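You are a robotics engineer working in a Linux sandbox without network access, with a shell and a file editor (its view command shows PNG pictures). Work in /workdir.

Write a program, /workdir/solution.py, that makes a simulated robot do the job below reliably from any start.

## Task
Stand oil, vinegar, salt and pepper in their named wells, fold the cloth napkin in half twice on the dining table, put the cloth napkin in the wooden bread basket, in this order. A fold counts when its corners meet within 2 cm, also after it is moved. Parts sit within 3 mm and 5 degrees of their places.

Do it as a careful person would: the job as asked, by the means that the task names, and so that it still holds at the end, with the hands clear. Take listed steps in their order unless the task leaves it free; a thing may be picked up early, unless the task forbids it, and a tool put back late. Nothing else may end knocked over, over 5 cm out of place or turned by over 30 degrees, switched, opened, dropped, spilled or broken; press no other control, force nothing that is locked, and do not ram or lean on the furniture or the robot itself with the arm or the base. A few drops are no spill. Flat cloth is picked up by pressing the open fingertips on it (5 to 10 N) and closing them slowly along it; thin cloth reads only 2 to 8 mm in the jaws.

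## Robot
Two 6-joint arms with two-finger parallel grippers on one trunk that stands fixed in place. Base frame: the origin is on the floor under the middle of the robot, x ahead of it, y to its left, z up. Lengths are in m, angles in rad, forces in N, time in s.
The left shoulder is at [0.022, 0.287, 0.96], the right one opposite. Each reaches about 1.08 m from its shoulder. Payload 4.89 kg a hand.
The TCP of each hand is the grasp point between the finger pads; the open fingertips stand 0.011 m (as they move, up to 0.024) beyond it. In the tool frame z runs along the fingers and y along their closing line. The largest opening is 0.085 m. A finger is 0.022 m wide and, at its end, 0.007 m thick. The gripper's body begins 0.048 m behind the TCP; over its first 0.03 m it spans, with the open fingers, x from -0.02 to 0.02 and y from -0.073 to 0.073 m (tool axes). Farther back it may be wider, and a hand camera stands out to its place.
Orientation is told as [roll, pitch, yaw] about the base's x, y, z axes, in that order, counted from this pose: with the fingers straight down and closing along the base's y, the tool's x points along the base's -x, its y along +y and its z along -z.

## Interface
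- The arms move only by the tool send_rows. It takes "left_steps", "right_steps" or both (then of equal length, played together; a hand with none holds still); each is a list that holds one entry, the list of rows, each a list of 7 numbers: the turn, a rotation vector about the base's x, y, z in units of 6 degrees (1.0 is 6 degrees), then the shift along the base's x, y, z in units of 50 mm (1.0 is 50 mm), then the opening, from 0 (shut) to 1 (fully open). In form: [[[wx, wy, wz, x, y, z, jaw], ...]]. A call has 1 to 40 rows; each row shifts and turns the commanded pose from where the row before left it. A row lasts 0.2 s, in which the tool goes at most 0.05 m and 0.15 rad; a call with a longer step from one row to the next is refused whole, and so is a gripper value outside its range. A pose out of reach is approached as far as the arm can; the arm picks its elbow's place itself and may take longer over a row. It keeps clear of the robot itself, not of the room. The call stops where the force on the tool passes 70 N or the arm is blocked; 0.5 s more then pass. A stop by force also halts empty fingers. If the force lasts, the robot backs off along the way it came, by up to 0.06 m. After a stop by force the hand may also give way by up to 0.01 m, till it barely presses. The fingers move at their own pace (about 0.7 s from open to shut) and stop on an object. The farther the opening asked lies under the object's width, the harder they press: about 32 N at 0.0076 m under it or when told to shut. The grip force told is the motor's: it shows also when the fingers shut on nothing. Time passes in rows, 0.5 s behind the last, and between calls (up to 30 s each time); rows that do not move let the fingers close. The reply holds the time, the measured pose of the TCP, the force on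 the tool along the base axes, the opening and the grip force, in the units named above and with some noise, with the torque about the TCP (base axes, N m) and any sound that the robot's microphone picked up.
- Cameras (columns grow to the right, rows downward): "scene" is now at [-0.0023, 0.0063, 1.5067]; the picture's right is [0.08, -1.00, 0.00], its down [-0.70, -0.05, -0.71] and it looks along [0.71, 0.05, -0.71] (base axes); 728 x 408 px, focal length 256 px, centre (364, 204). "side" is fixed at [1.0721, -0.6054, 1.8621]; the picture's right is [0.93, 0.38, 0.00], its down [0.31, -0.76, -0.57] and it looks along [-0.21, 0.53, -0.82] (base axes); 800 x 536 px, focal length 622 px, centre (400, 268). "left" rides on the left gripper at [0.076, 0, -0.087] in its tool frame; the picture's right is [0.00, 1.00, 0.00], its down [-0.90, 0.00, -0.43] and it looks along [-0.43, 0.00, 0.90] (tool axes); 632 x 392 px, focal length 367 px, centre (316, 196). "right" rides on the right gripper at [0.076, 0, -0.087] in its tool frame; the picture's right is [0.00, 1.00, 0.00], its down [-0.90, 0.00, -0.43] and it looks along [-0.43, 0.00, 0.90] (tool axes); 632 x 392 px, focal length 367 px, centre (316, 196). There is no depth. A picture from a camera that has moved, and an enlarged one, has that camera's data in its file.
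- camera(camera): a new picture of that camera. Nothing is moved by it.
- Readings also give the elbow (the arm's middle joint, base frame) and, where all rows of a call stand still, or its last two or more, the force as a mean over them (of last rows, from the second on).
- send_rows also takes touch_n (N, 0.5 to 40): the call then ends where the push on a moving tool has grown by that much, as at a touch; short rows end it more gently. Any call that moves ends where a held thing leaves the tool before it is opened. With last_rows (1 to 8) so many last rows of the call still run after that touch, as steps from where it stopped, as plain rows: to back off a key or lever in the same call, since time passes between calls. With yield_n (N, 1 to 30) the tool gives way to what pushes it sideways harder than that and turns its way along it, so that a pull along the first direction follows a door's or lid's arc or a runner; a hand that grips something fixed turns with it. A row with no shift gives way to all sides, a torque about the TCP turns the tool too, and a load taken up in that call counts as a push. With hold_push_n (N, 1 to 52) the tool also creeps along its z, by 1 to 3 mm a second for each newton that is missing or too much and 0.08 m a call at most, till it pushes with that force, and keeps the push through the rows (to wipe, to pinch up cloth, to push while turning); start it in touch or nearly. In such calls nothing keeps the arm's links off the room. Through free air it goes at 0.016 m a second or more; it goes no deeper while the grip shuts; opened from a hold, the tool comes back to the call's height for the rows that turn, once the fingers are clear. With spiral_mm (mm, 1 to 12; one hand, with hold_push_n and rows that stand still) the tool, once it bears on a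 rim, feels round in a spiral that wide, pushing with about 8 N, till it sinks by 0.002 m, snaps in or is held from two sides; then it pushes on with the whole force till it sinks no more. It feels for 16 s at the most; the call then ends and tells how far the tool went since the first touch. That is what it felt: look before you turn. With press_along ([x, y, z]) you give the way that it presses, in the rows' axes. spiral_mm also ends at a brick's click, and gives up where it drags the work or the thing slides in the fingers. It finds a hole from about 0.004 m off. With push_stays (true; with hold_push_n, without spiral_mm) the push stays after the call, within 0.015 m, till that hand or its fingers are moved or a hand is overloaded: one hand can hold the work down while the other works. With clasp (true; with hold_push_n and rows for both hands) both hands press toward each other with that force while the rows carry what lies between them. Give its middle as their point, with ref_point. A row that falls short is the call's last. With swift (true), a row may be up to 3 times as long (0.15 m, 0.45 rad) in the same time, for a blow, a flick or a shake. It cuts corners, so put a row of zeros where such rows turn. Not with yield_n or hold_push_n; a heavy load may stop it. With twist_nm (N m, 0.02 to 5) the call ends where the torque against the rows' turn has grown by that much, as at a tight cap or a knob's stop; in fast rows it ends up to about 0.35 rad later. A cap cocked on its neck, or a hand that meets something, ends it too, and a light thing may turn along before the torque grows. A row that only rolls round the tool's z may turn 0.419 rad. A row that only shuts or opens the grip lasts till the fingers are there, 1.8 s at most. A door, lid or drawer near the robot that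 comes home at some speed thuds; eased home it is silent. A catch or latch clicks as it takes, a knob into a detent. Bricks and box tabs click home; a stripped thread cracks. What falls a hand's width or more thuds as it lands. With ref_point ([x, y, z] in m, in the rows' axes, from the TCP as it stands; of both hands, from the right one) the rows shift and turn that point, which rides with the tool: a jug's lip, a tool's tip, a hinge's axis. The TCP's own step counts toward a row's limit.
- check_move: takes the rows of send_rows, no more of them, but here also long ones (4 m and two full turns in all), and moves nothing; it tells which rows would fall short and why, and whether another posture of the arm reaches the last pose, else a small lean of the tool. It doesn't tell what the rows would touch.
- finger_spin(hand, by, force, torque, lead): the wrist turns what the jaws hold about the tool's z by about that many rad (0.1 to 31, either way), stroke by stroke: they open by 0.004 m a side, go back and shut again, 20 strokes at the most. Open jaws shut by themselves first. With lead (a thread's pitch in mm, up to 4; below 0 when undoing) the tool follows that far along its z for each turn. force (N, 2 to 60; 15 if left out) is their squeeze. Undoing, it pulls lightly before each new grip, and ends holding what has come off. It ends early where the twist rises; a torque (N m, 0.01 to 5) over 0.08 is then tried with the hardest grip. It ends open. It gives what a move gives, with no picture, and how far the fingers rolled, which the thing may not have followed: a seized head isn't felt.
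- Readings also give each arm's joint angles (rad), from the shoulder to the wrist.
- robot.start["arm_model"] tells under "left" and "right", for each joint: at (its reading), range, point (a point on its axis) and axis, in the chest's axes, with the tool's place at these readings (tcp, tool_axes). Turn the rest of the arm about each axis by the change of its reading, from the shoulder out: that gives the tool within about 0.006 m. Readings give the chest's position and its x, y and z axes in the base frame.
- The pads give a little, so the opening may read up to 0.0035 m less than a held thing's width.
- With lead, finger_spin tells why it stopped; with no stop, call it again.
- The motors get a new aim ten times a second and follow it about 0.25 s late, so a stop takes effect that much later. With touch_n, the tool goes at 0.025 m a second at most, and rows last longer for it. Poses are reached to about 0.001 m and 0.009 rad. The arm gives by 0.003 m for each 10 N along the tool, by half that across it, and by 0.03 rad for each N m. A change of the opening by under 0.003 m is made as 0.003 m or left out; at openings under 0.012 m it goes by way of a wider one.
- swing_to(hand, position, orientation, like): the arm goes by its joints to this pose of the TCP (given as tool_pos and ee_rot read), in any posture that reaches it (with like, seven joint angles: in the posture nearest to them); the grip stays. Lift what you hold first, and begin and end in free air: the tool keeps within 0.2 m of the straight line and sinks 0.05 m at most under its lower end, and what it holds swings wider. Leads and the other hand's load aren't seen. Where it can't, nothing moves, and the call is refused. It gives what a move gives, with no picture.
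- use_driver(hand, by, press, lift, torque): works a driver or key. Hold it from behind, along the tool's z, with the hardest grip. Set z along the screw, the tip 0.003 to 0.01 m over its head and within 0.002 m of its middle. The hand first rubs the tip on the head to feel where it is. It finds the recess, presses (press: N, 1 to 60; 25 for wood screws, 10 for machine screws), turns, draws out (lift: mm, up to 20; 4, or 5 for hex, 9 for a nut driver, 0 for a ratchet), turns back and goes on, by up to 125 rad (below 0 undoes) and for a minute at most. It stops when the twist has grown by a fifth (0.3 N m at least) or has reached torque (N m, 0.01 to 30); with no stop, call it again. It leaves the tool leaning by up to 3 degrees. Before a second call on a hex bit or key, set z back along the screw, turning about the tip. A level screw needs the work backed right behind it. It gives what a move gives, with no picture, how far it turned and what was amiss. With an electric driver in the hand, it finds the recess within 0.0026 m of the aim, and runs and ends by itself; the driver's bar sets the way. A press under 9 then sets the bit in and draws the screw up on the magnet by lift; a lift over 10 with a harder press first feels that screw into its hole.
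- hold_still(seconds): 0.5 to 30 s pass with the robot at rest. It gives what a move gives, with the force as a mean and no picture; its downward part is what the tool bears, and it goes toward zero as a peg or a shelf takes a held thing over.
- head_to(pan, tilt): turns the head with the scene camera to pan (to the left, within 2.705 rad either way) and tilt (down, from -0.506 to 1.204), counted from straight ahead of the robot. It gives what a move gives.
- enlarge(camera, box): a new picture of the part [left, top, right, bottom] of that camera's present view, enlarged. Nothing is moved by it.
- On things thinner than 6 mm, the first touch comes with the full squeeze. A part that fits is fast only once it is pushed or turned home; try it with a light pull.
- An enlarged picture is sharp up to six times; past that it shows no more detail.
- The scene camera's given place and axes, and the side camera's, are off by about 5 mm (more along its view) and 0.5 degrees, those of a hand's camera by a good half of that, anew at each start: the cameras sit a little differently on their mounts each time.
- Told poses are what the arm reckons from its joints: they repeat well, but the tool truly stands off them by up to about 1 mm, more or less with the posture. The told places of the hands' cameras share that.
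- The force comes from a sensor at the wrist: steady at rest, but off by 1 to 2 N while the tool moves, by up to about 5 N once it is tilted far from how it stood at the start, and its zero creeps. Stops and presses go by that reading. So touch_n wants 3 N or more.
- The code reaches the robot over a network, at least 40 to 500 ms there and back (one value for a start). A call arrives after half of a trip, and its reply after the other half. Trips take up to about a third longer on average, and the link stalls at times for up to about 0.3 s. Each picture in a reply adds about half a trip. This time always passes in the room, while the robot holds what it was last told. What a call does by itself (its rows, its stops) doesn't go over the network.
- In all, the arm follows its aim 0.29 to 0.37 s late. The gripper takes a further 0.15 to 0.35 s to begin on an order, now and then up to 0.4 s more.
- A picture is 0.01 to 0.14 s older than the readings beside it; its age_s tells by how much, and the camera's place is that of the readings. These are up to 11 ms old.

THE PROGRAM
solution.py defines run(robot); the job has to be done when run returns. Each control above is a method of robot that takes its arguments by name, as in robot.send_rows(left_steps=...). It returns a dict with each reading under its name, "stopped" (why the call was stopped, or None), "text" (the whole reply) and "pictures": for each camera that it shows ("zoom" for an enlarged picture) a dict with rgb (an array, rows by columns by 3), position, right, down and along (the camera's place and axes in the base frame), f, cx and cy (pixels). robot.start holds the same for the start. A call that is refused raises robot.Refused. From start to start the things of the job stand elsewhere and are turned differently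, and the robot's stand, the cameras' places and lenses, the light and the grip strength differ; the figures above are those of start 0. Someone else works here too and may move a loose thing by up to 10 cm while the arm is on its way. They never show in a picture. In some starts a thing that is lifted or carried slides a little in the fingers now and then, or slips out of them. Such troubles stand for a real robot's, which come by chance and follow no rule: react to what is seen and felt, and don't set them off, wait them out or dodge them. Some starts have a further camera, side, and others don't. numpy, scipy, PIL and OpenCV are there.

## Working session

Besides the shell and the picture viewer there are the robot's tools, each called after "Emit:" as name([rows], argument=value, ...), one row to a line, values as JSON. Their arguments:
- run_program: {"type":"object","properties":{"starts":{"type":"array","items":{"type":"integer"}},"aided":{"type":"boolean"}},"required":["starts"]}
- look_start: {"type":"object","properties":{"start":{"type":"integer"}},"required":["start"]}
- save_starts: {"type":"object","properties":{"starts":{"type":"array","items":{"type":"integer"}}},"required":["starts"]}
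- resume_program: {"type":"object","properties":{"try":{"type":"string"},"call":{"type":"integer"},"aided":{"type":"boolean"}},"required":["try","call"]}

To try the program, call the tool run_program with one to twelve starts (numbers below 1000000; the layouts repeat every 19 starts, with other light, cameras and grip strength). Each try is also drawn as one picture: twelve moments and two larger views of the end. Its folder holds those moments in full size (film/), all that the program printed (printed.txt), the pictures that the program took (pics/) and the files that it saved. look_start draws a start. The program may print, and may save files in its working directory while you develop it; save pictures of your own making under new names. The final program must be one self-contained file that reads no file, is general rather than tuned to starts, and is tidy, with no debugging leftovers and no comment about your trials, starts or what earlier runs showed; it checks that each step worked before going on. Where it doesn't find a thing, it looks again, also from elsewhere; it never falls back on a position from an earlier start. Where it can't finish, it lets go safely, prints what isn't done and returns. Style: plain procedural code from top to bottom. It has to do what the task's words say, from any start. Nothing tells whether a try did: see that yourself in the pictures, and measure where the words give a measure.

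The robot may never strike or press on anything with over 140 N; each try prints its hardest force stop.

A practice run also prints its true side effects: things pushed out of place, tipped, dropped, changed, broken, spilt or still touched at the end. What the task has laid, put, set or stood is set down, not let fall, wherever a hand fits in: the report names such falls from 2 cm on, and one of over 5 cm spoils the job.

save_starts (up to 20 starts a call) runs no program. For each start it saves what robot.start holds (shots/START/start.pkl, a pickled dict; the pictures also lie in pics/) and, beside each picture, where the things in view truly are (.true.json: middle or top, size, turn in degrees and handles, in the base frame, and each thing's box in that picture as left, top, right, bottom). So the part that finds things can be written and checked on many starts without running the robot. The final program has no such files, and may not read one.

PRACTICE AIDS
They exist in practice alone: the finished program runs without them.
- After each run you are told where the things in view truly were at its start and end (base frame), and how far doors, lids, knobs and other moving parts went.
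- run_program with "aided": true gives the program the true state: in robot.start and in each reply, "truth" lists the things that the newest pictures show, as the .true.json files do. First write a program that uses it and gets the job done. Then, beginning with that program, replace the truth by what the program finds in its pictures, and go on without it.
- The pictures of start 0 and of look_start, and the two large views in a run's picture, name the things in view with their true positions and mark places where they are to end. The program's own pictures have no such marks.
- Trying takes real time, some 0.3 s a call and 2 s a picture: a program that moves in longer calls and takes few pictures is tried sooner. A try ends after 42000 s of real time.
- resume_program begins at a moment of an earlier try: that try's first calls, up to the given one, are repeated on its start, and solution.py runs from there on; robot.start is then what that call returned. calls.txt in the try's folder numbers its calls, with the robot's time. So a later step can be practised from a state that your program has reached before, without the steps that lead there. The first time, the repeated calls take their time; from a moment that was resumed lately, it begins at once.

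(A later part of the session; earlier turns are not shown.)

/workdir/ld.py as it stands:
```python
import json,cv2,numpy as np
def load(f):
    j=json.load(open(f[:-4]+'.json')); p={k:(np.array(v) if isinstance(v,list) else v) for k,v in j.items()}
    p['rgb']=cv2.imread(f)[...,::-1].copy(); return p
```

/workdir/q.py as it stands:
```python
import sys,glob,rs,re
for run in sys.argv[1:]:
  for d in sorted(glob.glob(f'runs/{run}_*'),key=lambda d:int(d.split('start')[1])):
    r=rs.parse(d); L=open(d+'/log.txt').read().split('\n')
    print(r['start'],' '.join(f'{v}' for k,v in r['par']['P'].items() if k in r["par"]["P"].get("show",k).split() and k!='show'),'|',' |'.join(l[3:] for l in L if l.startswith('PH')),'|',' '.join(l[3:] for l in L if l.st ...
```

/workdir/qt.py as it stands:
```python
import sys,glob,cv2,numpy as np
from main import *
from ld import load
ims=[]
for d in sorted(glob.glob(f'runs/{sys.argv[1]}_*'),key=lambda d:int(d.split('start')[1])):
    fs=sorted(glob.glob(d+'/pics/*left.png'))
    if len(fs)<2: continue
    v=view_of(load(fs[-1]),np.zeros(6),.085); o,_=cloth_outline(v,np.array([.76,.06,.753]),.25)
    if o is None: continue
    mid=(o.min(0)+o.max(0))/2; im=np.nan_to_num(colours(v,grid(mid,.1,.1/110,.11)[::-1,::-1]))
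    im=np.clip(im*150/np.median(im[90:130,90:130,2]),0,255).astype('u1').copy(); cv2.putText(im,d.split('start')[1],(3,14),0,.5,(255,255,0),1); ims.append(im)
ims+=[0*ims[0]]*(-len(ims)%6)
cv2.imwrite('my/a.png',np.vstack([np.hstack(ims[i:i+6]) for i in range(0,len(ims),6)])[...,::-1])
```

Emit:
run_program(starts=[638,639,640,641,642,644,645,646,647,648,649,650], aided=true)

```text
start 638: the program ran to its end; ended at 86 s after 37 calls; force stops 0; side effects: none; picture: runs/028_start638/film.png
truly, at the start (base frame, m): oil cruet middle [0.925, -0.285, 0.816], turned 0.0 degrees; vinegar cruet middle [0.85, -0.195, 0.816], turned 0.0 degrees; salt cellar middle [0.925, -0.195, 0.803], turned 0.0 degrees; pepper pot middle [0.85, -0.285, 0.803], turned 0.0 degrees; cloth napkin middle [0.821, 0.051, 0.751], its own corners [[0.686, -0.125, 0.751], [0.985, -0.085, 0.751], [0.952, 0.217, 0.751], [0.651, 0.177, 0.751]], 100% lying open; dining table top [1.0, 0.05, 0.75], turned 0.0 degrees; wooden bread basket top [0.82, 0.366, 0.754], turned -85.0 degrees; cruet stand middle [0.72, -0.24, 0.779], turned -90.0 degrees
truly, at the end (base frame, m): oil cruet middle [0.925, -0.285, 0.816], turned 0.0 degrees; vinegar cruet middle [0.85, -0.195, 0.816], turned 0.0 degrees; salt cellar middle [0.925, -0.195, 0.803], turned 0.0 degrees; pepper pot middle [0.85, -0.285, 0.803], turned 0.0 degrees; cloth napkin middle [0.819, 0.355, 0.758], its own corners [[0.905, 0.295, 0.755], [0.902, 0.302, 0.758], [0.895, 0.273, 0.755], [0.881, 0.273, 0.756]], 27% lying open; dining table top [1.0, 0.05, 0.75], turned 0.0 degrees; wooden bread basket top [0.82, 0.366, 0.754], turned -85.0 degrees; wooden bread basket middle [0.82, 0.366, 0.77], turned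 -85.0 degrees; cruet stand middle [0.72, -0.24, 0.779], turned -90.0 degrees; blue gym shorts middle [0.82, 0.748, 0.785], its own corners (two of the hem, then the upper outer ends) [[0.851, 0.791, 0.755], [0.753, 0.771, 0.755], [0.754, 0.809, 0.774], [0.83, 0.858, 0.756]], the middle of its top edge [0.734, 0.746, 0.807], 21% lying open; shallow washing basket middle [0.81, 0.74, 0.772], turned 0.0 degrees; cruet board middle [0.8, -0.24, 0.758], turned -90.0 degrees
truly, parts that move: green mailer right front ear turns from 90 (shut) to 0 (open) degrees: -0 at the start, -0 to -0 on the way, -0 at the end; green mailer front wall turns from 90 (shut) to 0 (open) degrees: 0 at the start, 0 to 0 on the way, 0 at the end; green mailer left front ear turns from 90 (shut) to 0 (open) degrees: -0 at the start, -0 to -0 on the way, -0 at the end

start 639: the program ran to its end; ended at 119 s after 49 calls; force stops 0; side effects: none; picture: runs/028_start639/film.png
truly, at the start (base frame, m): oil cruet middle [0.925, -0.285, 0.816], turned 0.0 degrees; vinegar cruet middle [0.85, -0.195, 0.816], turned 0.0 degrees; salt cellar middle [0.925, -0.195, 0.803], turned 0.0 degrees; pepper pot middle [0.85, -0.285, 0.803], turned 0.0 degrees; cloth napkin middle [0.821, 0.051, 0.751], its own corners [[0.686, -0.125, 0.751], [0.985, -0.085, 0.751], [0.952, 0.217, 0.751], [0.651, 0.177, 0.751]], 100% lying open; dining table top [1.0, 0.05, 0.75], turned 0.0 degrees; wooden bread basket top [0.751, 0.364, 0.754], turned -91.0 degrees; cruet stand middle [0.72, -0.24, 0.779], turned -90.0 degrees
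truly, at the end (base frame, m): oil cruet middle [0.925, -0.285, 0.816], turned 0.0 degrees; vinegar cruet middle [0.85, -0.195, 0.816], turned 0.0 degrees; salt cellar middle [0.925, -0.195, 0.803], turned 0.0 degrees; pepper pot middle [0.85, -0.285, 0.803], turned 0.0 degrees; cloth napkin middle [0.751, 0.366, 0.758], its own corners [[0.827, 0.294, 0.756], [0.824, 0.299, 0.76], [0.818, 0.284, 0.755], [0.821, 0.29, 0.756]], 25% lying open; dining table top [1.0, 0.05, 0.75], turned 0.0 degrees; wooden bread basket top [0.751, 0.364, 0.754], turned -91.0 degrees; wooden bread basket middle [0.751, 0.364, 0.77], turned -91.0 degrees; cruet stand middle [0.72, -0.24, 0.779], turned -90.0 degrees; cruet board middle [0.8, -0.24, 0.758], turned -90.0 degrees; blue gym shorts middle [0.82, 0.748, 0.785], its own corners (two of the hem, then the upper outer ends) [[0.851, 0.791, 0.755], [0.753, 0.771, 0.755], [0.754, 0.809, 0.774], [0.83, 0.858, 0.756]], the middle of its top edge [0.734, 0.746, 0.807], 21% lying open; shallow washing basket middle [0.81, 0.74, 0.772], turned 0.0 degrees
truly, parts that move: green mailer right front ear turns from 90 (shut) to 0 (open) degrees: -0 at the start, -0 to -0 on the way, -0 at the end; green mailer front wall turns from 90 (shut) to 0 (open) degrees: 0 at the start, 0 to 0 on the way, 0 at the end; green mailer left front ear turns from 90 (shut) to 0 (open) degrees: -0 at the start, -0 to -0 on the way, -0 at the end

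start 640: the program ran to its end; ended at 86 s after 35 calls; force stops 0; side effects: none; picture: runs/028_start640/film.png
truly, at the start (base frame, m): oil cruet middle [0.925, -0.285, 0.816], turned 0.0 degrees; vinegar cruet middle [0.85, -0.195, 0.816], turned 0.0 degrees; salt cellar middle [0.925, -0.195, 0.803], turned 0.0 degrees; pepper pot middle [0.85, -0.285, 0.803], turned 0.0 degrees; cloth napkin middle [0.821, 0.051, 0.751], its own corners [[0.686, -0.125, 0.751], [0.985, -0.085, 0.751], [0.952, 0.217, 0.751], [0.651, 0.177, 0.751]], 100% lying open; dining table top [1.0, 0.05, 0.75], turned 0.0 degrees; wooden bread basket top [0.745, 0.385, 0.754], turned -87.0 degrees; cruet stand middle [0.72, -0.24, 0.779], turned -90.0 degrees; cruet board middle [0.8, -0.24, 0.758], turned -90.0 degrees
truly, at the end (base frame, m): oil cruet middle [0.925, -0.285, 0.816], turned 0.0 degrees; vinegar cruet middle [0.85, -0.195, 0.816], turned 0.0 degrees; salt cellar middle [0.925, -0.195, 0.803], turned 0.0 degrees; pepper pot middle [0.85, -0.285, 0.803], turned 0.0 degrees; cloth napkin middle [0.738, 0.39, 0.76], its own corners [[0.818, 0.326, 0.755], [0.816, 0.332, 0.759], [0.805, 0.309, 0.755], [0.8, 0.308, 0.755]], 25% lying open; dining table top [1.0, 0.05, 0.75], turned 0.0 degrees; wooden bread basket top [0.745, 0.385, 0.754], turned -87.0 degrees; wooden bread basket middle [0.745, 0.385, 0.77], turned -87.0 degrees; cruet stand middle [0.72, -0.24, 0.779], turned -90.0 degrees; blue gym shorts middle [0.82, 0.748, 0.785], its own corners (two of the hem, then the upper outer ends) [[0.851, 0.791, 0.755], [0.753, 0.771, 0.755], [0.754, 0.809, 0.774], [0.83, 0.858, 0.756]], the middle of its top edge [0.734, 0.746, 0.807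], 21% lying open; shallow washing basket middle [0.81, 0.74, 0.772], turned 0.0 degrees; cruet board middle [0.8, -0.24, 0.758], turned -90.0 degrees
truly, parts that move: green mailer right front ear turns from 90 (shut) to 0 (open) degrees: -0 at the start, -0 to -0 on the way, -0 at the end; green mailer front wall turns from 90 (shut) to 0 (open) degrees: 0 at the start, 0 to 0 on the way, 0 at the end; green mailer left front ear turns from 90 (shut) to 0 (open) degrees: -0 at the start, -0 to -0 on the way, -0 at the end

start 641: the program ran to its end; ended at 79 s after 35 calls; force stops 0; side effects: none; picture: runs/028_start641/film.png
truly, at the start (base frame, m): oil cruet middle [0.925, -0.285, 0.816], turned 0.0 degrees; vinegar cruet middle [0.85, -0.195, 0.816], turned 0.0 degrees; salt cellar middle [0.925, -0.195, 0.803], turned 0.0 degrees; pepper pot middle [0.85, -0.285, 0.803], turned 0.0 degrees; cloth napkin middle [0.821, 0.051, 0.751], its own corners [[0.686, -0.125, 0.751], [0.985, -0.085, 0.751], [0.952, 0.217, 0.751], [0.651, 0.177, 0.751]], 100% lying open; dining table top [1.0, 0.05, 0.75], turned 0.0 degrees; wooden bread basket top [0.768, 0.347, 0.754], turned -93.0 degrees; cruet stand middle [0.72, -0.24, 0.779], turned -90.0 degrees; wooden bread basket middle [0.768, 0.347, 0.77], turned -93.0 degrees
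truly, at the end (base frame, m): oil cruet middle [0.925, -0.285, 0.816], turned 0.0 degrees; vinegar cruet middle [0.85, -0.195, 0.816], turned 0.0 degrees; salt cellar middle [0.925, -0.195, 0.803], turned 0.0 degrees; pepper pot middle [0.85, -0.285, 0.803], turned 0.0 degrees; cloth napkin middle [0.767, 0.344, 0.758], its own corners [[0.833, 0.268, 0.757], [0.831, 0.274, 0.759], [0.839, 0.26, 0.755], [0.835, 0.263, 0.756]], 26% lying open; dining table top [1.0, 0.05, 0.75], turned 0.0 degrees; wooden bread basket top [0.768, 0.347, 0.754], turned -93.0 degrees; wooden bread basket middle [0.768, 0.347, 0.77], turned -93.0 degrees; cruet stand middle [0.72, -0.24, 0.779], turned -90.0 degrees; cruet board middle [0.8, -0.24, 0.758], turned -90.0 degrees; blue gym shorts middle [0.82, 0.748, 0.785], its own corners (two of the hem, then the upper outer ends) [[0.851, 0.791, 0.755], [0.753, 0.771, 0.755], [0.754, 0.809, 0.774], [0.83, 0.858, 0.756]], the middle of its top edge [0.734, 0.746, 0.807], 21% lying open; shallow washing basket middle [0.81, 0.74, 0.772], turned 0.0 degrees
truly, parts that move: green mailer right front ear turns from 90 (shut) to 0 (open) degrees: -0 at the start, -0 to -0 on the way, -0 at the end; green mailer front wall turns from 90 (shut) to 0 (open) degrees: 0 at the start, 0 to 0 on the way, 0 at the end; green mailer left front ear turns from 90 (shut) to 0 (open) degrees: -0 at the start, -0 to -0 on the way, -0 at the end

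start 642: the program ran to its end; ended at 93 s after 36 calls; force stops 0; side effects: none; picture: runs/028_start642/film.png
truly, at the start (base frame, m): oil cruet middle [0.925, -0.285, 0.816], turned 0.0 degrees; vinegar cruet middle [0.85, -0.195, 0.816], turned 0.0 degrees; salt cellar middle [0.925, -0.195, 0.803], turned 0.0 degrees; pepper pot middle [0.85, -0.285, 0.803], turned 0.0 degrees; cloth napkin middle [0.821, 0.051, 0.751], its own corners [[0.686, -0.125, 0.751], [0.985, -0.085, 0.751], [0.952, 0.217, 0.751], [0.651, 0.177, 0.751]], 100% lying open; dining table top [1.0, 0.05, 0.75], turned 0.0 degrees; wooden bread basket top [0.797, 0.402, 0.754], turned -113.0 degrees; cruet stand middle [0.72, -0.24, 0.779], turned -90.0 degrees; cruet board middle [0.8, -0.24, 0.758], turned -90.0 degrees
truly, at the end (base frame, m): oil cruet middle [0.925, -0.285, 0.816], turned 0.0 degrees; vinegar cruet middle [0.85, -0.195, 0.816], turned 0.0 degrees; salt cellar middle [0.925, -0.195, 0.803], turned 0.0 degrees; pepper pot middle [0.85, -0.285, 0.803], turned 0.0 degrees; cloth napkin middle [0.79, 0.403, 0.758], its own corners [[0.84, 0.306, 0.755], [0.841, 0.314, 0.758], [0.814, 0.303, 0.755], [0.813, 0.305, 0.756]], 26% lying open; dining table top [1.0, 0.05, 0.75], turned 0.0 degrees; wooden bread basket top [0.797, 0.402, 0.754], turned -113.0 degrees; wooden bread basket middle [0.797, 0.402, 0.77], turned -113.0 degrees; cruet stand middle [0.72, -0.24, 0.779], turned -90.0 degrees; blue gym shorts middle [0.82, 0.748, 0.785], its own corners (two of the hem, then the upper outer ends) [[0.851, 0.791, 0.755], [0.753, 0.771, 0.755], [0.754, 0.809, 0.774], [0.83, 0.858, 0.756]], the middle of its top edge [0.734, 0.746, 0.807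], 21% lying open; shallow washing basket middle [0.81, 0.74, 0.772], turned 0.0 degrees; cruet board middle [0.8, -0.24, 0.758], turned -90.0 degrees
truly, parts that move: green mailer right front ear turns from 90 (shut) to 0 (open) degrees: -0 at the start, -0 to -0 on the way, -0 at the end; green mailer front wall turns from 90 (shut) to 0 (open) degrees: 0 at the start, 0 to 0 on the way, 0 at the end; green mailer left front ear turns from 90 (shut) to 0 (open) degrees: -0 at the start, -0 to -0 on the way, -0 at the end

start 644: the program ran to its end; ended at 103 s after 36 calls; force stops 0; side effects: none; picture: runs/028_start644/film.png
truly, at the start (base frame, m): oil cruet middle [0.925, -0.285, 0.816], turned 0.0 degrees; vinegar cruet middle [0.85, -0.195, 0.816], turned 0.0 degrees; salt cellar middle [0.925, -0.195, 0.803], turned 0.0 degrees; pepper pot middle [0.85, -0.285, 0.803], turned 0.0 degrees; cloth napkin middle [0.821, 0.051, 0.751], its own corners [[0.686, -0.125, 0.751], [0.985, -0.085, 0.751], [0.952, 0.217, 0.751], [0.651, 0.177, 0.751]], 100% lying open; dining table top [1.0, 0.05, 0.75], turned 0.0 degrees; wooden bread basket top [0.799, 0.374, 0.754], turned -114.0 degrees; cruet stand middle [0.72, -0.24, 0.779], turned -90.0 degrees; wooden bread basket middle [0.799, 0.374, 0.77], turned -114.0 degrees; cruet board middle [0.8, -0.24, 0.758], turned -90.0 degrees
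truly, at the end (base frame, m): oil cruet middle [0.925, -0.285, 0.816], turned 0.0 degrees; vinegar cruet middle [0.85, -0.195, 0.816], turned 0.0 degrees; salt cellar middle [0.925, -0.195, 0.803], turned 0.0 degrees; pepper pot middle [0.85, -0.285, 0.803], turned 0.0 degrees; cloth napkin middle [0.801, 0.377, 0.759], its own corners [[0.846, 0.282, 0.755], [0.846, 0.288, 0.759], [0.824, 0.273, 0.755], [0.83, 0.278, 0.755]], 26% lying open; dining table top [1.0, 0.05, 0.75], turned 0.0 degrees; wooden bread basket top [0.799, 0.374, 0.754], turned -114.0 degrees; wooden bread basket middle [0.799, 0.374, 0.77], turned -114.0 degrees; cruet stand middle [0.72, -0.24, 0.779], turned -90.0 degrees; blue gym shorts middle [0.82, 0.748, 0.785], its own corners (two of the hem, then the upper outer ends) [[0.851, 0.791, 0.755], [0.753, 0.771, 0.755], [0.754, 0.809, 0.774], [0.83, 0.858, 0.756]], the middle of its top edge [0.734, 0.746, 0.807], 21% lying open; shallow washing basket middle [0.81, 0.74, 0.772], turned 0.0 degrees; cruet board middle [0.8, -0.24, 0.758], turned -90.0 degrees
truly, parts that move: green mailer right front ear turns from 90 (shut) to 0 (open) degrees: -0 at the start, -0 to -0 on the way, -0 at the end; green mailer front wall turns from 90 (shut) to 0 (open) degrees: 0 at the start, 0 to 0 on the way, 0 at the end; green mailer left front ear turns from 90 (shut) to 0 (open) degrees: -0 at the start, -0 to -0 on the way, -0 at the end

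start 645: the program ran to its end; ended at 89 s after 36 calls; force stops 0; side effects: none; picture: runs/028_start645/film.png
truly, at the start (base frame, m): oil cruet middle [0.925, -0.285, 0.816], turned 0.0 degrees; vinegar cruet middle [0.85, -0.195, 0.816], turned 0.0 degrees; salt cellar middle [0.925, -0.195, 0.803], turned 0.0 degrees; pepper pot middle [0.85, -0.285, 0.803], turned 0.0 degrees; cloth napkin middle [0.821, 0.051, 0.751], its own corners [[0.686, -0.125, 0.751], [0.985, -0.085, 0.751], [0.952, 0.217, 0.751], [0.651, 0.177, 0.751]], 100% lying open; dining table top [1.0, 0.05, 0.75], turned 0.0 degrees; wooden bread basket top [0.755, 0.343, 0.754], turned -97.0 degrees; cruet stand middle [0.72, -0.24, 0.779], turned -90.0 degrees; cruet board middle [0.8, -0.24, 0.758], turned -90.0 degrees; wooden bread basket middle [0.755, 0.343, 0.77], turned -97.0 degrees
truly, at the end (base frame, m): oil cruet middle [0.925, -0.285, 0.816], turned 0.0 degrees; vinegar cruet middle [0.85, -0.195, 0.816], turned 0.0 degrees; salt cellar middle [0.925, -0.195, 0.803], turned 0.0 degrees; pepper pot middle [0.85, -0.285, 0.803], turned 0.0 degrees; cloth napkin middle [0.747, 0.341, 0.758], its own corners [[0.813, 0.257, 0.755], [0.817, 0.27, 0.757], [0.794, 0.247, 0.755], [0.784, 0.246, 0.756]], 26% lying open; dining table top [1.0, 0.05, 0.75], turned 0.0 degrees; wooden bread basket top [0.755, 0.343, 0.754], turned -97.0 degrees; wooden bread basket middle [0.755, 0.343, 0.77], turned -97.0 degrees; cruet stand middle [0.72, -0.24, 0.779], turned -90.0 degrees; cruet board middle [0.8, -0.24, 0.758], turned -90.0 degrees; blue gym shorts middle [0.82, 0.748, 0.785], its own corners (two of the hem, then the upper outer ends) [[0.851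, 0.791, 0.755], [0.753, 0.771, 0.755], [0.754, 0.809, 0.774], [0.83, 0.858, 0.756]], the middle of its top edge [0.734, 0.746, 0.807], 21% lying open; shallow washing basket middle [0.81, 0.74, 0.772], turned 0.0 degrees
truly, parts that move: green mailer right front ear turns from 90 (shut) to 0 (open) degrees: -0 at the start, -0 to -0 on the way, -0 at the end; green mailer front wall turns from 90 (shut) to 0 (open) degrees: 0 at the start, 0 to 0 on the way, 0 at the end; green mailer left front ear turns from 90 (shut) to 0 (open) degrees: -0 at the start, -0 to -0 on the way, -0 at the end

start 646: the program ran to its end; ended at 91 s after 37 calls; force stops 0; side effects: none; picture: runs/028_start646/film.png
truly, at the start (base frame, m): oil cruet middle [0.925, -0.285, 0.816], turned 0.0 degrees; vinegar cruet middle [0.85, -0.195, 0.816], turned 0.0 degrees; salt cellar middle [0.925, -0.195, 0.803], turned 0.0 degrees; pepper pot middle [0.85, -0.285, 0.803], turned 0.0 degrees; cloth napkin middle [0.821, 0.051, 0.751], its own corners [[0.686, -0.125, 0.751], [0.985, -0.085, 0.751], [0.952, 0.217, 0.751], [0.651, 0.177, 0.751]], 100% lying open; dining table top [1.0, 0.05, 0.75], turned 0.0 degrees; wooden bread basket top [0.824, 0.378, 0.754], turned -54.0 degrees; cruet stand middle [0.72, -0.24, 0.779], turned -90.0 degrees; wooden bread basket middle [0.824, 0.378, 0.77], turned -54.0 degrees
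truly, at the end (base frame, m): oil cruet middle [0.925, -0.285, 0.816], turned 0.0 degrees; vinegar cruet middle [0.85, -0.195, 0.816], turned 0.0 degrees; salt cellar middle [0.925, -0.195, 0.803], turned 0.0 degrees; pepper pot middle [0.85, -0.285, 0.803], turned 0.0 degrees; cloth napkin middle [0.82, 0.381, 0.762], its own corners [[0.916, 0.367, 0.755], [0.911, 0.369, 0.757], [0.9, 0.339, 0.764], [0.922, 0.358, 0.755]], 24% lying open; dining table top [1.0, 0.05, 0.75], turned 0.0 degrees; wooden bread basket top [0.824, 0.378, 0.754], turned -54.0 degrees; wooden bread basket middle [0.824, 0.378, 0.77], turned -54.0 degrees; cruet stand middle [0.72, -0.24, 0.779], turned -90.0 degrees; blue gym shorts middle [0.82, 0.748, 0.785], its own corners (two of the hem, then the upper outer ends) [[0.851, 0.791, 0.755], [0.753, 0.771, 0.755], [0.754, 0.809, 0.774], [0.83, 0.858, 0.756]], the middle of its top edge [0.734, 0.746, 0.807], 21% lying open; cruet board middle [0.8, -0.24, 0.758], turned -90.0 degrees; shallow washing basket middle [0.81, 0.74, 0.772], turned 0.0 degrees
truly, parts that move: green mailer right front ear turns from 90 (shut) to 0 (open) degrees: -0 at the start, -0 to -0 on the way, -0 at the end; green mailer front wall turns from 90 (shut) to 0 (open) degrees: 0 at the start, 0 to 0 on the way, 0 at the end; green mailer left front ear turns from 90 (shut) to 0 (open) degrees: -0 at the start, -0 to -0 on the way, -0 at the end

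start 647: the program ran to its end; ended at 84 s after 35 calls; force stops 0; side effects: none; picture: runs/028_start647/film.png
truly, at the start (base frame, m): oil cruet middle [0.925, -0.285, 0.816], turned 0.0 degrees; vinegar cruet middle [0.85, -0.195, 0.816], turned 0.0 degrees; salt cellar middle [0.925, -0.195, 0.803], turned 0.0 degrees; pepper pot middle [0.85, -0.285, 0.803], turned 0.0 degrees; cloth napkin middle [0.821, 0.051, 0.751], its own corners [[0.686, -0.125, 0.751], [0.985, -0.085, 0.751], [0.952, 0.217, 0.751], [0.651, 0.177, 0.751]], 100% lying open; dining table top [1.0, 0.05, 0.75], turned 0.0 degrees; wooden bread basket top [0.828, 0.387, 0.754], turned -104.0 degrees; cruet stand middle [0.72, -0.24, 0.779], turned -90.0 degrees; wooden bread basket middle [0.828, 0.387, 0.77], turned -104.0 degrees; cruet board middle [0.8, -0.24, 0.758], turned -90.0 degrees
truly, at the end (base frame, m): oil cruet middle [0.925, -0.285, 0.816], turned 0.0 degrees; vinegar cruet middle [0.85, -0.195, 0.816], turned 0.0 degrees; salt cellar middle [0.925, -0.195, 0.803], turned 0.0 degrees; pepper pot middle [0.85, -0.285, 0.803], turned 0.0 degrees; cloth napkin middle [0.824, 0.383, 0.758], its own corners [[0.873, 0.29, 0.757], [0.867, 0.297, 0.759], [0.873, 0.287, 0.755], [0.867, 0.288, 0.756]], 26% lying open; dining table top [1.0, 0.05, 0.75], turned 0.0 degrees; wooden bread basket top [0.828, 0.387, 0.754], turned -104.0 degrees; wooden bread basket middle [0.828, 0.387, 0.77], turned -104.0 degrees; cruet stand middle [0.72, -0.24, 0.779], turned -90.0 degrees; blue gym shorts middle [0.82, 0.748, 0.785], its own corners (two of the hem, then the upper outer ends) [[0.851, 0.791, 0.755], [0.753, 0.771, 0.755], [0.754, 0.809, 0.774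], [0.83, 0.858, 0.756]], the middle of its top edge [0.734, 0.746, 0.807], 21% lying open; shallow washing basket middle [0.81, 0.74, 0.772], turned 0.0 degrees; cruet board middle [0.8, -0.24, 0.758], turned -90.0 degrees
truly, parts that move: green mailer right front ear turns from 90 (shut) to 0 (open) degrees: -0 at the start, -0 to -0 on the way, -0 at the end; green mailer front wall turns from 90 (shut) to 0 (open) degrees: 0 at the start, 0 to 0 on the way, 0 at the end; green mailer left front ear turns from 90 (shut) to 0 (open) degrees: -0 at the start, -0 to -0 on the way, -0 at the end

start 648: the program ran to its end; ended at 89 s after 36 calls; force stops 0; side effects: none; picture: runs/028_start648/film.png
truly, at the start (base frame, m): oil cruet middle [0.925, -0.285, 0.816], turned 0.0 degrees; vinegar cruet middle [0.85, -0.195, 0.816], turned 0.0 degrees; salt cellar middle [0.925, -0.195, 0.803], turned 0.0 degrees; pepper pot middle [0.85, -0.285, 0.803], turned 0.0 degrees; cloth napkin middle [0.821, 0.051, 0.751], its own corners [[0.686, -0.125, 0.751], [0.985, -0.085, 0.751], [0.952, 0.217, 0.751], [0.651, 0.177, 0.751]], 100% lying open; dining table top [1.0, 0.05, 0.75], turned 0.0 degrees; wooden bread basket top [0.8, 0.367, 0.754], turned -72.0 degrees; wooden bread basket middle [0.8, 0.367, 0.77], turned -72.0 degrees; cruet stand middle [0.72, -0.24, 0.779], turned -90.0 degrees; cruet board middle [0.8, -0.24, 0.758], turned -90.0 degrees
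truly, at the end (base frame, m): oil cruet middle [0.925, -0.285, 0.816], turned 0.0 degrees; vinegar cruet middle [0.85, -0.195, 0.816], turned 0.0 degrees; salt cellar middle [0.925, -0.195, 0.803], turned 0.0 degrees; pepper pot middle [0.85, -0.285, 0.803], turned 0.0 degrees; cloth napkin middle [0.802, 0.354, 0.757], its own corners [[0.886, 0.289, 0.756], [0.882, 0.311, 0.759], [0.894, 0.293, 0.755], [0.889, 0.293, 0.756]], 27% lying open; dining table top [1.0, 0.05, 0.75], turned 0.0 degrees; wooden bread basket top [0.8, 0.367, 0.754], turned -72.0 degrees; wooden bread basket middle [0.8, 0.367, 0.77], turned -72.0 degrees; cruet stand middle [0.72, -0.24, 0.779], turned -90.0 degrees; cruet board middle [0.8, -0.24, 0.758], turned -90.0 degrees; blue gym shorts middle [0.82, 0.748, 0.785], its own corners (two of the hem, then the upper outer ends) [[0.851, 0.791, 0.755], [0.753, 0.771, 0.755], [0.754, 0.809, 0.774], [0.83, 0.858, 0.756]], the middle of its top edge [0.734, 0.746, 0.807], 21% lying open; shallow washing basket middle [0.81, 0.74, 0.772], turned 0.0 degrees
truly, parts that move: green mailer right front ear turns from 90 (shut) to 0 (open) degrees: -0 at the start, -0 to -0 on the way, -0 at the end; green mailer front wall turns from 90 (shut) to 0 (open) degrees: 0 at the start, 0 to 0 on the way, 0 at the end; green mailer left front ear turns from 90 (shut) to 0 (open) degrees: -0 at the start, -0 to -0 on the way, -0 at the end

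start 649: the program ran to its end; ended at 96 s after 37 calls; force stops 0; side effects: none; picture: runs/028_start649/film.png
truly, at the start (base frame, m): oil cruet middle [0.925, -0.285, 0.816], turned 0.0 degrees; vinegar cruet middle [0.85, -0.195, 0.816], turned 0.0 degrees; salt cellar middle [0.925, -0.195, 0.803], turned 0.0 degrees; pepper pot middle [0.85, -0.285, 0.803], turned 0.0 degrees; cloth napkin middle [0.821, 0.051, 0.751], its own corners [[0.686, -0.125, 0.751], [0.985, -0.085, 0.751], [0.952, 0.217, 0.751], [0.651, 0.177, 0.751]], 100% lying open; dining table top [1.0, 0.05, 0.75], turned 0.0 degrees; wooden bread basket top [0.808, 0.389, 0.754], turned -73.0 degrees; cruet stand middle [0.72, -0.24, 0.779], turned -90.0 degrees; cruet board middle [0.8, -0.24, 0.758], turned -90.0 degrees
truly, at the end (base frame, m): oil cruet middle [0.925, -0.285, 0.816], turned 0.0 degrees; vinegar cruet middle [0.85, -0.195, 0.816], turned 0.0 degrees; salt cellar middle [0.925, -0.195, 0.803], turned 0.0 degrees; pepper pot middle [0.85, -0.285, 0.803], turned 0.0 degrees; cloth napkin middle [0.814, 0.382, 0.758], its own corners [[0.91, 0.355, 0.755], [0.905, 0.359, 0.759], [0.909, 0.32, 0.755], [0.903, 0.318, 0.756]], 28% lying open; dining table top [1.0, 0.05, 0.75], turned 0.0 degrees; wooden bread basket top [0.808, 0.389, 0.754], turned -73.0 degrees; wooden bread basket middle [0.808, 0.389, 0.77], turned -73.0 degrees; cruet stand middle [0.72, -0.24, 0.779], turned -90.0 degrees; blue gym shorts middle [0.82, 0.748, 0.785], its own corners (two of the hem, then the upper outer ends) [[0.851, 0.791, 0.755], [0.753, 0.771, 0.755], [0.754, 0.809, 0.774], [0.83, 0.858, 0.756]], the middle of its top edge [0.734, 0.746, 0.807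], 21% lying open; shallow washing basket middle [0.81, 0.74, 0.772], turned 0.0 degrees; cruet board middle [0.8, -0.24, 0.758], turned -90.0 degrees
truly, parts that move: green mailer right front ear turns from 90 (shut) to 0 (open) degrees: -0 at the start, -0 to -0 on the way, -0 at the end; green mailer front wall turns from 90 (shut) to 0 (open) degrees: 0 at the start, 0 to 0 on the way, 0 at the end; green mailer left front ear turns from 90 (shut) to 0 (open) degrees: -0 at the start, -0 to -0 on the way, -0 at the end

start 650: the program ran to its end; ended at 88 s after 36 calls; force stops 0; side effects: none; picture: runs/028_start650/film.png
truly, at the start (base frame, m): oil cruet middle [0.925, -0.285, 0.816], turned 0.0 degrees; vinegar cruet middle [0.85, -0.195, 0.816], turned 0.0 degrees; salt cellar middle [0.925, -0.195, 0.803], turned 0.0 degrees; pepper pot middle [0.85, -0.285, 0.803], turned 0.0 degrees; cloth napkin middle [0.821, 0.051, 0.751], its own corners [[0.686, -0.125, 0.751], [0.985, -0.085, 0.751], [0.952, 0.217, 0.751], [0.651, 0.177, 0.751]], 100% lying open; dining table top [1.0, 0.05, 0.75], turned 0.0 degrees; wooden bread basket top [0.771, 0.339, 0.754], turned -75.0 degrees; cruet stand middle [0.72, -0.24, 0.779], turned -90.0 degrees; cruet board middle [0.8, -0.24, 0.758], turned -90.0 degrees; wooden bread basket middle [0.771, 0.339, 0.77], turned -75.0 degrees
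truly, at the end (base frame, m): oil cruet middle [0.925, -0.285, 0.816], turned 0.0 degrees; vinegar cruet middle [0.85, -0.195, 0.816], turned 0.0 degrees; salt cellar middle [0.925, -0.195, 0.803], turned 0.0 degrees; pepper pot middle [0.85, -0.285, 0.803], turned 0.0 degrees; cloth napkin middle [0.763, 0.34, 0.758], its own corners [[0.861, 0.298, 0.755], [0.857, 0.303, 0.758], [0.847, 0.277, 0.755], [0.844, 0.28, 0.757]], 26% lying open; dining table top [1.0, 0.05, 0.75], turned 0.0 degrees; wooden bread basket top [0.771, 0.339, 0.754], turned -75.0 degrees; wooden bread basket middle [0.771, 0.339, 0.77], turned -75.0 degrees; cruet stand middle [0.72, -0.24, 0.779], turned -90.0 degrees; cruet board middle [0.8, -0.24, 0.758], turned -90.0 degrees; blue gym shorts middle [0.82, 0.748, 0.785], its own corners (two of the hem, then the upper outer ends) [[0.851, 0.791, 0.755], [0.753, 0.771, 0.755], [0.754, 0.809, 0.774], [0.83, 0.858, 0.756]], the middle of its top edge [0.734, 0.746, 0.807], 21% lying open; shallow washing basket middle [0.81, 0.74, 0.772], turned 0.0 degrees
truly, parts that move: green mailer right front ear turns from 90 (shut) to 0 (open) degrees: -0 at the start, -0 to -0 on the way, -0 at the end; green mailer front wall turns from 90 (shut) to 0 (open) degrees: 0 at the start, 0 to 0 on the way, 0 at the end; green mailer left front ear turns from 90 (shut) to 0 (open) degrees: -0 at the start, -0 to -0 on the way, -0 at the end
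```

```bash
cd /workdir && python3 q.py 028 && python3 qt.py 028
```

```text
638 0 0.03 4 | h 2,8,-10 4,50,-20 10,51,-18 |2 0,-8 -8,-15 -3,-13 ^22 M18 |3 2,-7 -23,-27 -10,-28 ^30 M36 | 2.0>1.7 2.0>1.7 6.8>3.1 6.5>4.8 
639 0 0.04 4 | h 3,9,-13 15,49,-22 17,48,-18 |2 1,-7 -6,-13 -3,-11 ^22 M16 |3 3,-5 -3,-9 -6,-15 ^29 M17 | 2.0>2.0'''! 2.0>1.7'''! 6.8>3.7'''! 6.1>4.8'''! 
640 0 0.03 2 | h 4,4,-7 11,45,-24 8,45,-23 |2 2,-5 -7,-18 -5,-16 ^43 M20 |3 2,-6 -17,-23 -12,-22 ^45 M29 | 1.5 1.5 4.3>3.2 4.1>2.8 
641 0 0.04 2 | h 8,9,-9 10,30,-17 17,45,-16 |2 2,-6 -7,-14 1,-11 ^20 M17 |3 2,-6 5,-11 9,-14 ^29 M17 | 2.0>1.6 2.0>1.6 3.2 4.0 
642 0 0.03 3 | h 4,8,-10 4,33,-20 10,33,-16 |2 1,-7 -9,-14 -2,-10 ^22 M17 |3 2,-8 -22,-19 -21,-21 ^27 M29 | 1.9>1.5 1.9>1.5 4.4>3.3 3.3 
644 0 0.04 3 | h 4,6,-6 -5,44,-16 1,49,-12 |2 2,-5 -10,-14 -3,-12 ^20 M17 |3 2,-5 -11,-16 -14,-23 ^36 M27 | 2.2>1.4 2.2>1.4 4.0>3.2 4.0>3.2 
645 0.008 0.03 4 | h 1,15,-16 6,38,-25 18,32,-12 |2 -1,-11 -14,-23 -1,-6 ^25 M27 |3 -2,-13 -30,-28 -20,-26 ^34 M41 | 2.0>1.5 2.0>1.5 3.2 2.7 3.2 
646 0.008 0.04 4 | h 4,3,-6 7,37,-21 12,41,-18 |2 4,-4 -1,-17 7,-11 ^43 M17 |3 3,-5 2,-15 -27,-18 ^44 M33 | 2.0>2.0 2.0>1.5 3.2 2.7 6.5>3.2 
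647 0.008 0.03 2 | h 14,4,-6 15,8,-10 24,22,-5 |2 11,-1 9,-2 19,4 ^30 M19 |3 8,-5 2,-9 8,-8 ^31 M12 | 2.0>1.7 2.0>1.7 2.8 2.8 3.6 
648 0.008 0.04 2 | h 11,9,-21 8,27,-8 11,29,-9 |2 -1,-18 -9,-5 -6,-4 ^21 M19 |3 -3,-22 1,-19 6,-21 ^23 M23 | 2.0>2.0 1.5 4.8>2.8 2.8 6.4>2.8 
649 0.008 0.03 3 | h 6,8,-9 10,42,-24 18,45,-19 |2 2,-7 -10,-25 2,-16 ^41 M27 |3 4,-5 -14,-39 -8,-38 ^45 M41 | 2.0>1.5 2.0>1.5 6.4>3.5 2.9 2.9 
650 0.008 0.04 3 | h 3,10,-8 3,15,-13 9,26,-10 |2 2,-7 -2,-10 4,-6 ^18 M11 |3 3,-6 -19,-19 -16,-23 ^27 M28 | 2.0>1.7 2.0>1.7 3.1 3.1 5.3>3.9 
```

View /workdir/my/a.png

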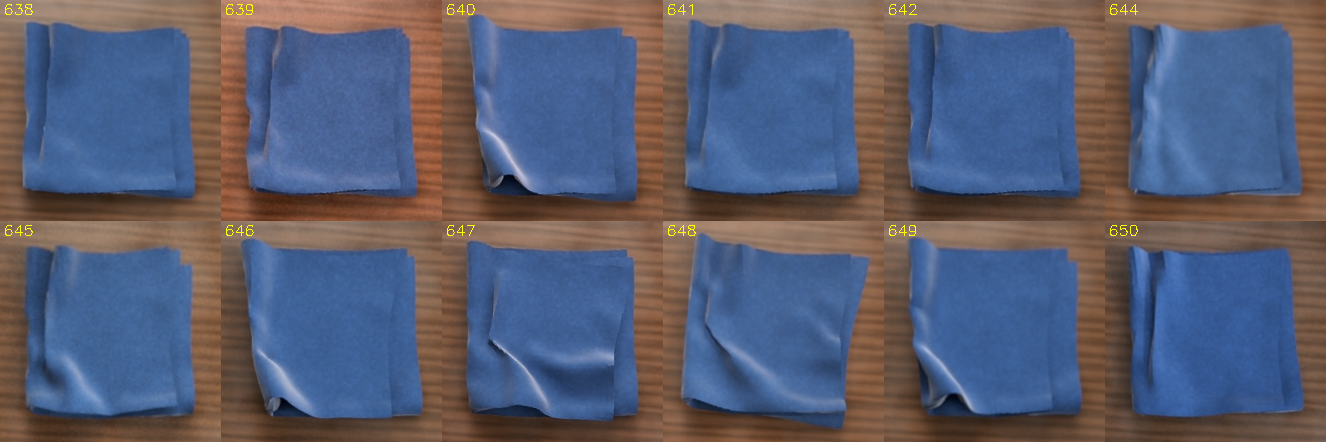

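```bash
cd /workdir
grep -E "pinch|PH|measure_square|lay_down" runs/026_start625/log.txt | cut -c1-100; grep widths runs/028_start639/log.txt; sed -n 9,20p runs/026_start625/calls.txt; for d in runs/028_*; do grep widths $d/log.txt | sed -n 3p; done | cut -c1-50 | tr -d '\n'
```

```text
  21.8 #5 w261 pinch  -> True
  34.5 #10 w455 lay_down  -> None
  47.1 #15 w558 pinch  -> True
PH h 18,21,-4 21,25,7 24,27,7
  65.6 #22 w966 lay_down  -> None
PH 2 4,-6 5,8 9,11 ^14 M17
  68.0 #25 w980 measure_square  -> (<(602, 3)>, [0.75,0.0732,0.75], 0.0746)
  75.8 #28 w1116 pinch  -> True
  89.2 #33 w1299 lay_down  -> None
PH 3 -8,53 -47,52 57,11 ^37 M114
   widths ('right', 0.002, 21.2, 0.7752) ('left', 0.0017, 21.1, 0.7749)
   widths ('right', 0.002, 20.7, 0.9222) ('left', 0.0017, 20.9, 0.9222)
   widths ('left', 0.0037, 20.9, 0.7752)
   widths ('left', 0.0037, 20.7, 0.9293)
   widths ('left', 0.0048, 20.7, 0.7766)
   widths ('left', 0.0048, 20.6, 0.9453)
9 32.6 s send_rows
10 34.5 s send_rows
11 38.2 s send_rows
12 38.6 s camera
13 40.6 s send_rows
14 42.2 s send_rows
15 47.1 s send_rows
16 50.7 s send_rows
17 53.5 s send_rows
18 53.8 s camera
19 56.5 s send_rows
20 61.7 s send_rows
   widths ('left', 0.0031, 28.5, 0.776)   widths ('left', 0.0037, 20.9, 0.7752)   widths ('left', 0.0032, 44.6, 0.7756)   widths ('left', 0.0032, 29.2, 0.7757)   widths ('left', 0.0033, 43.3, 0.7756)   widths ('left', 0.0032, 36.3, 0.7747)   widths ('left', 0.0032, 44.0, 0.7752)   widths ('left', 0.0032, 36.2, 0.7753)   widths ('left', 0.0028, 42.1, 0.7753)   widths ('left', 0.0028, 23.7, 0.7758)   widths ('left', 0.0035, 28.9, 0.7761)   widths ('left', 0.0031, 34.8, 0.7763)
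```

```bash
cd /workdir && ls
```

```text
__pycache__
an.py
aug.py
chk.py
dev.py
exp.py
exp019.py
expc.py
expf2.py
expg.py
expq.py
ld.py
main.py
mk.sh
mont.py
my
ph.py
pics
q.py
qt.py
res.sh
rs.py
runs
shim.py
shots
show.sh
solution.py
start0
t_177.py
t_b.py
t_ba.py
t_c.py
t_col.py
t_geo.py
t_l.py
t_lab.py
t_main.py
t_nap.py
t_plan.py
t_survey.py
t_v.py
t_w.py
t_wells.py
tops.py
vis.py
```

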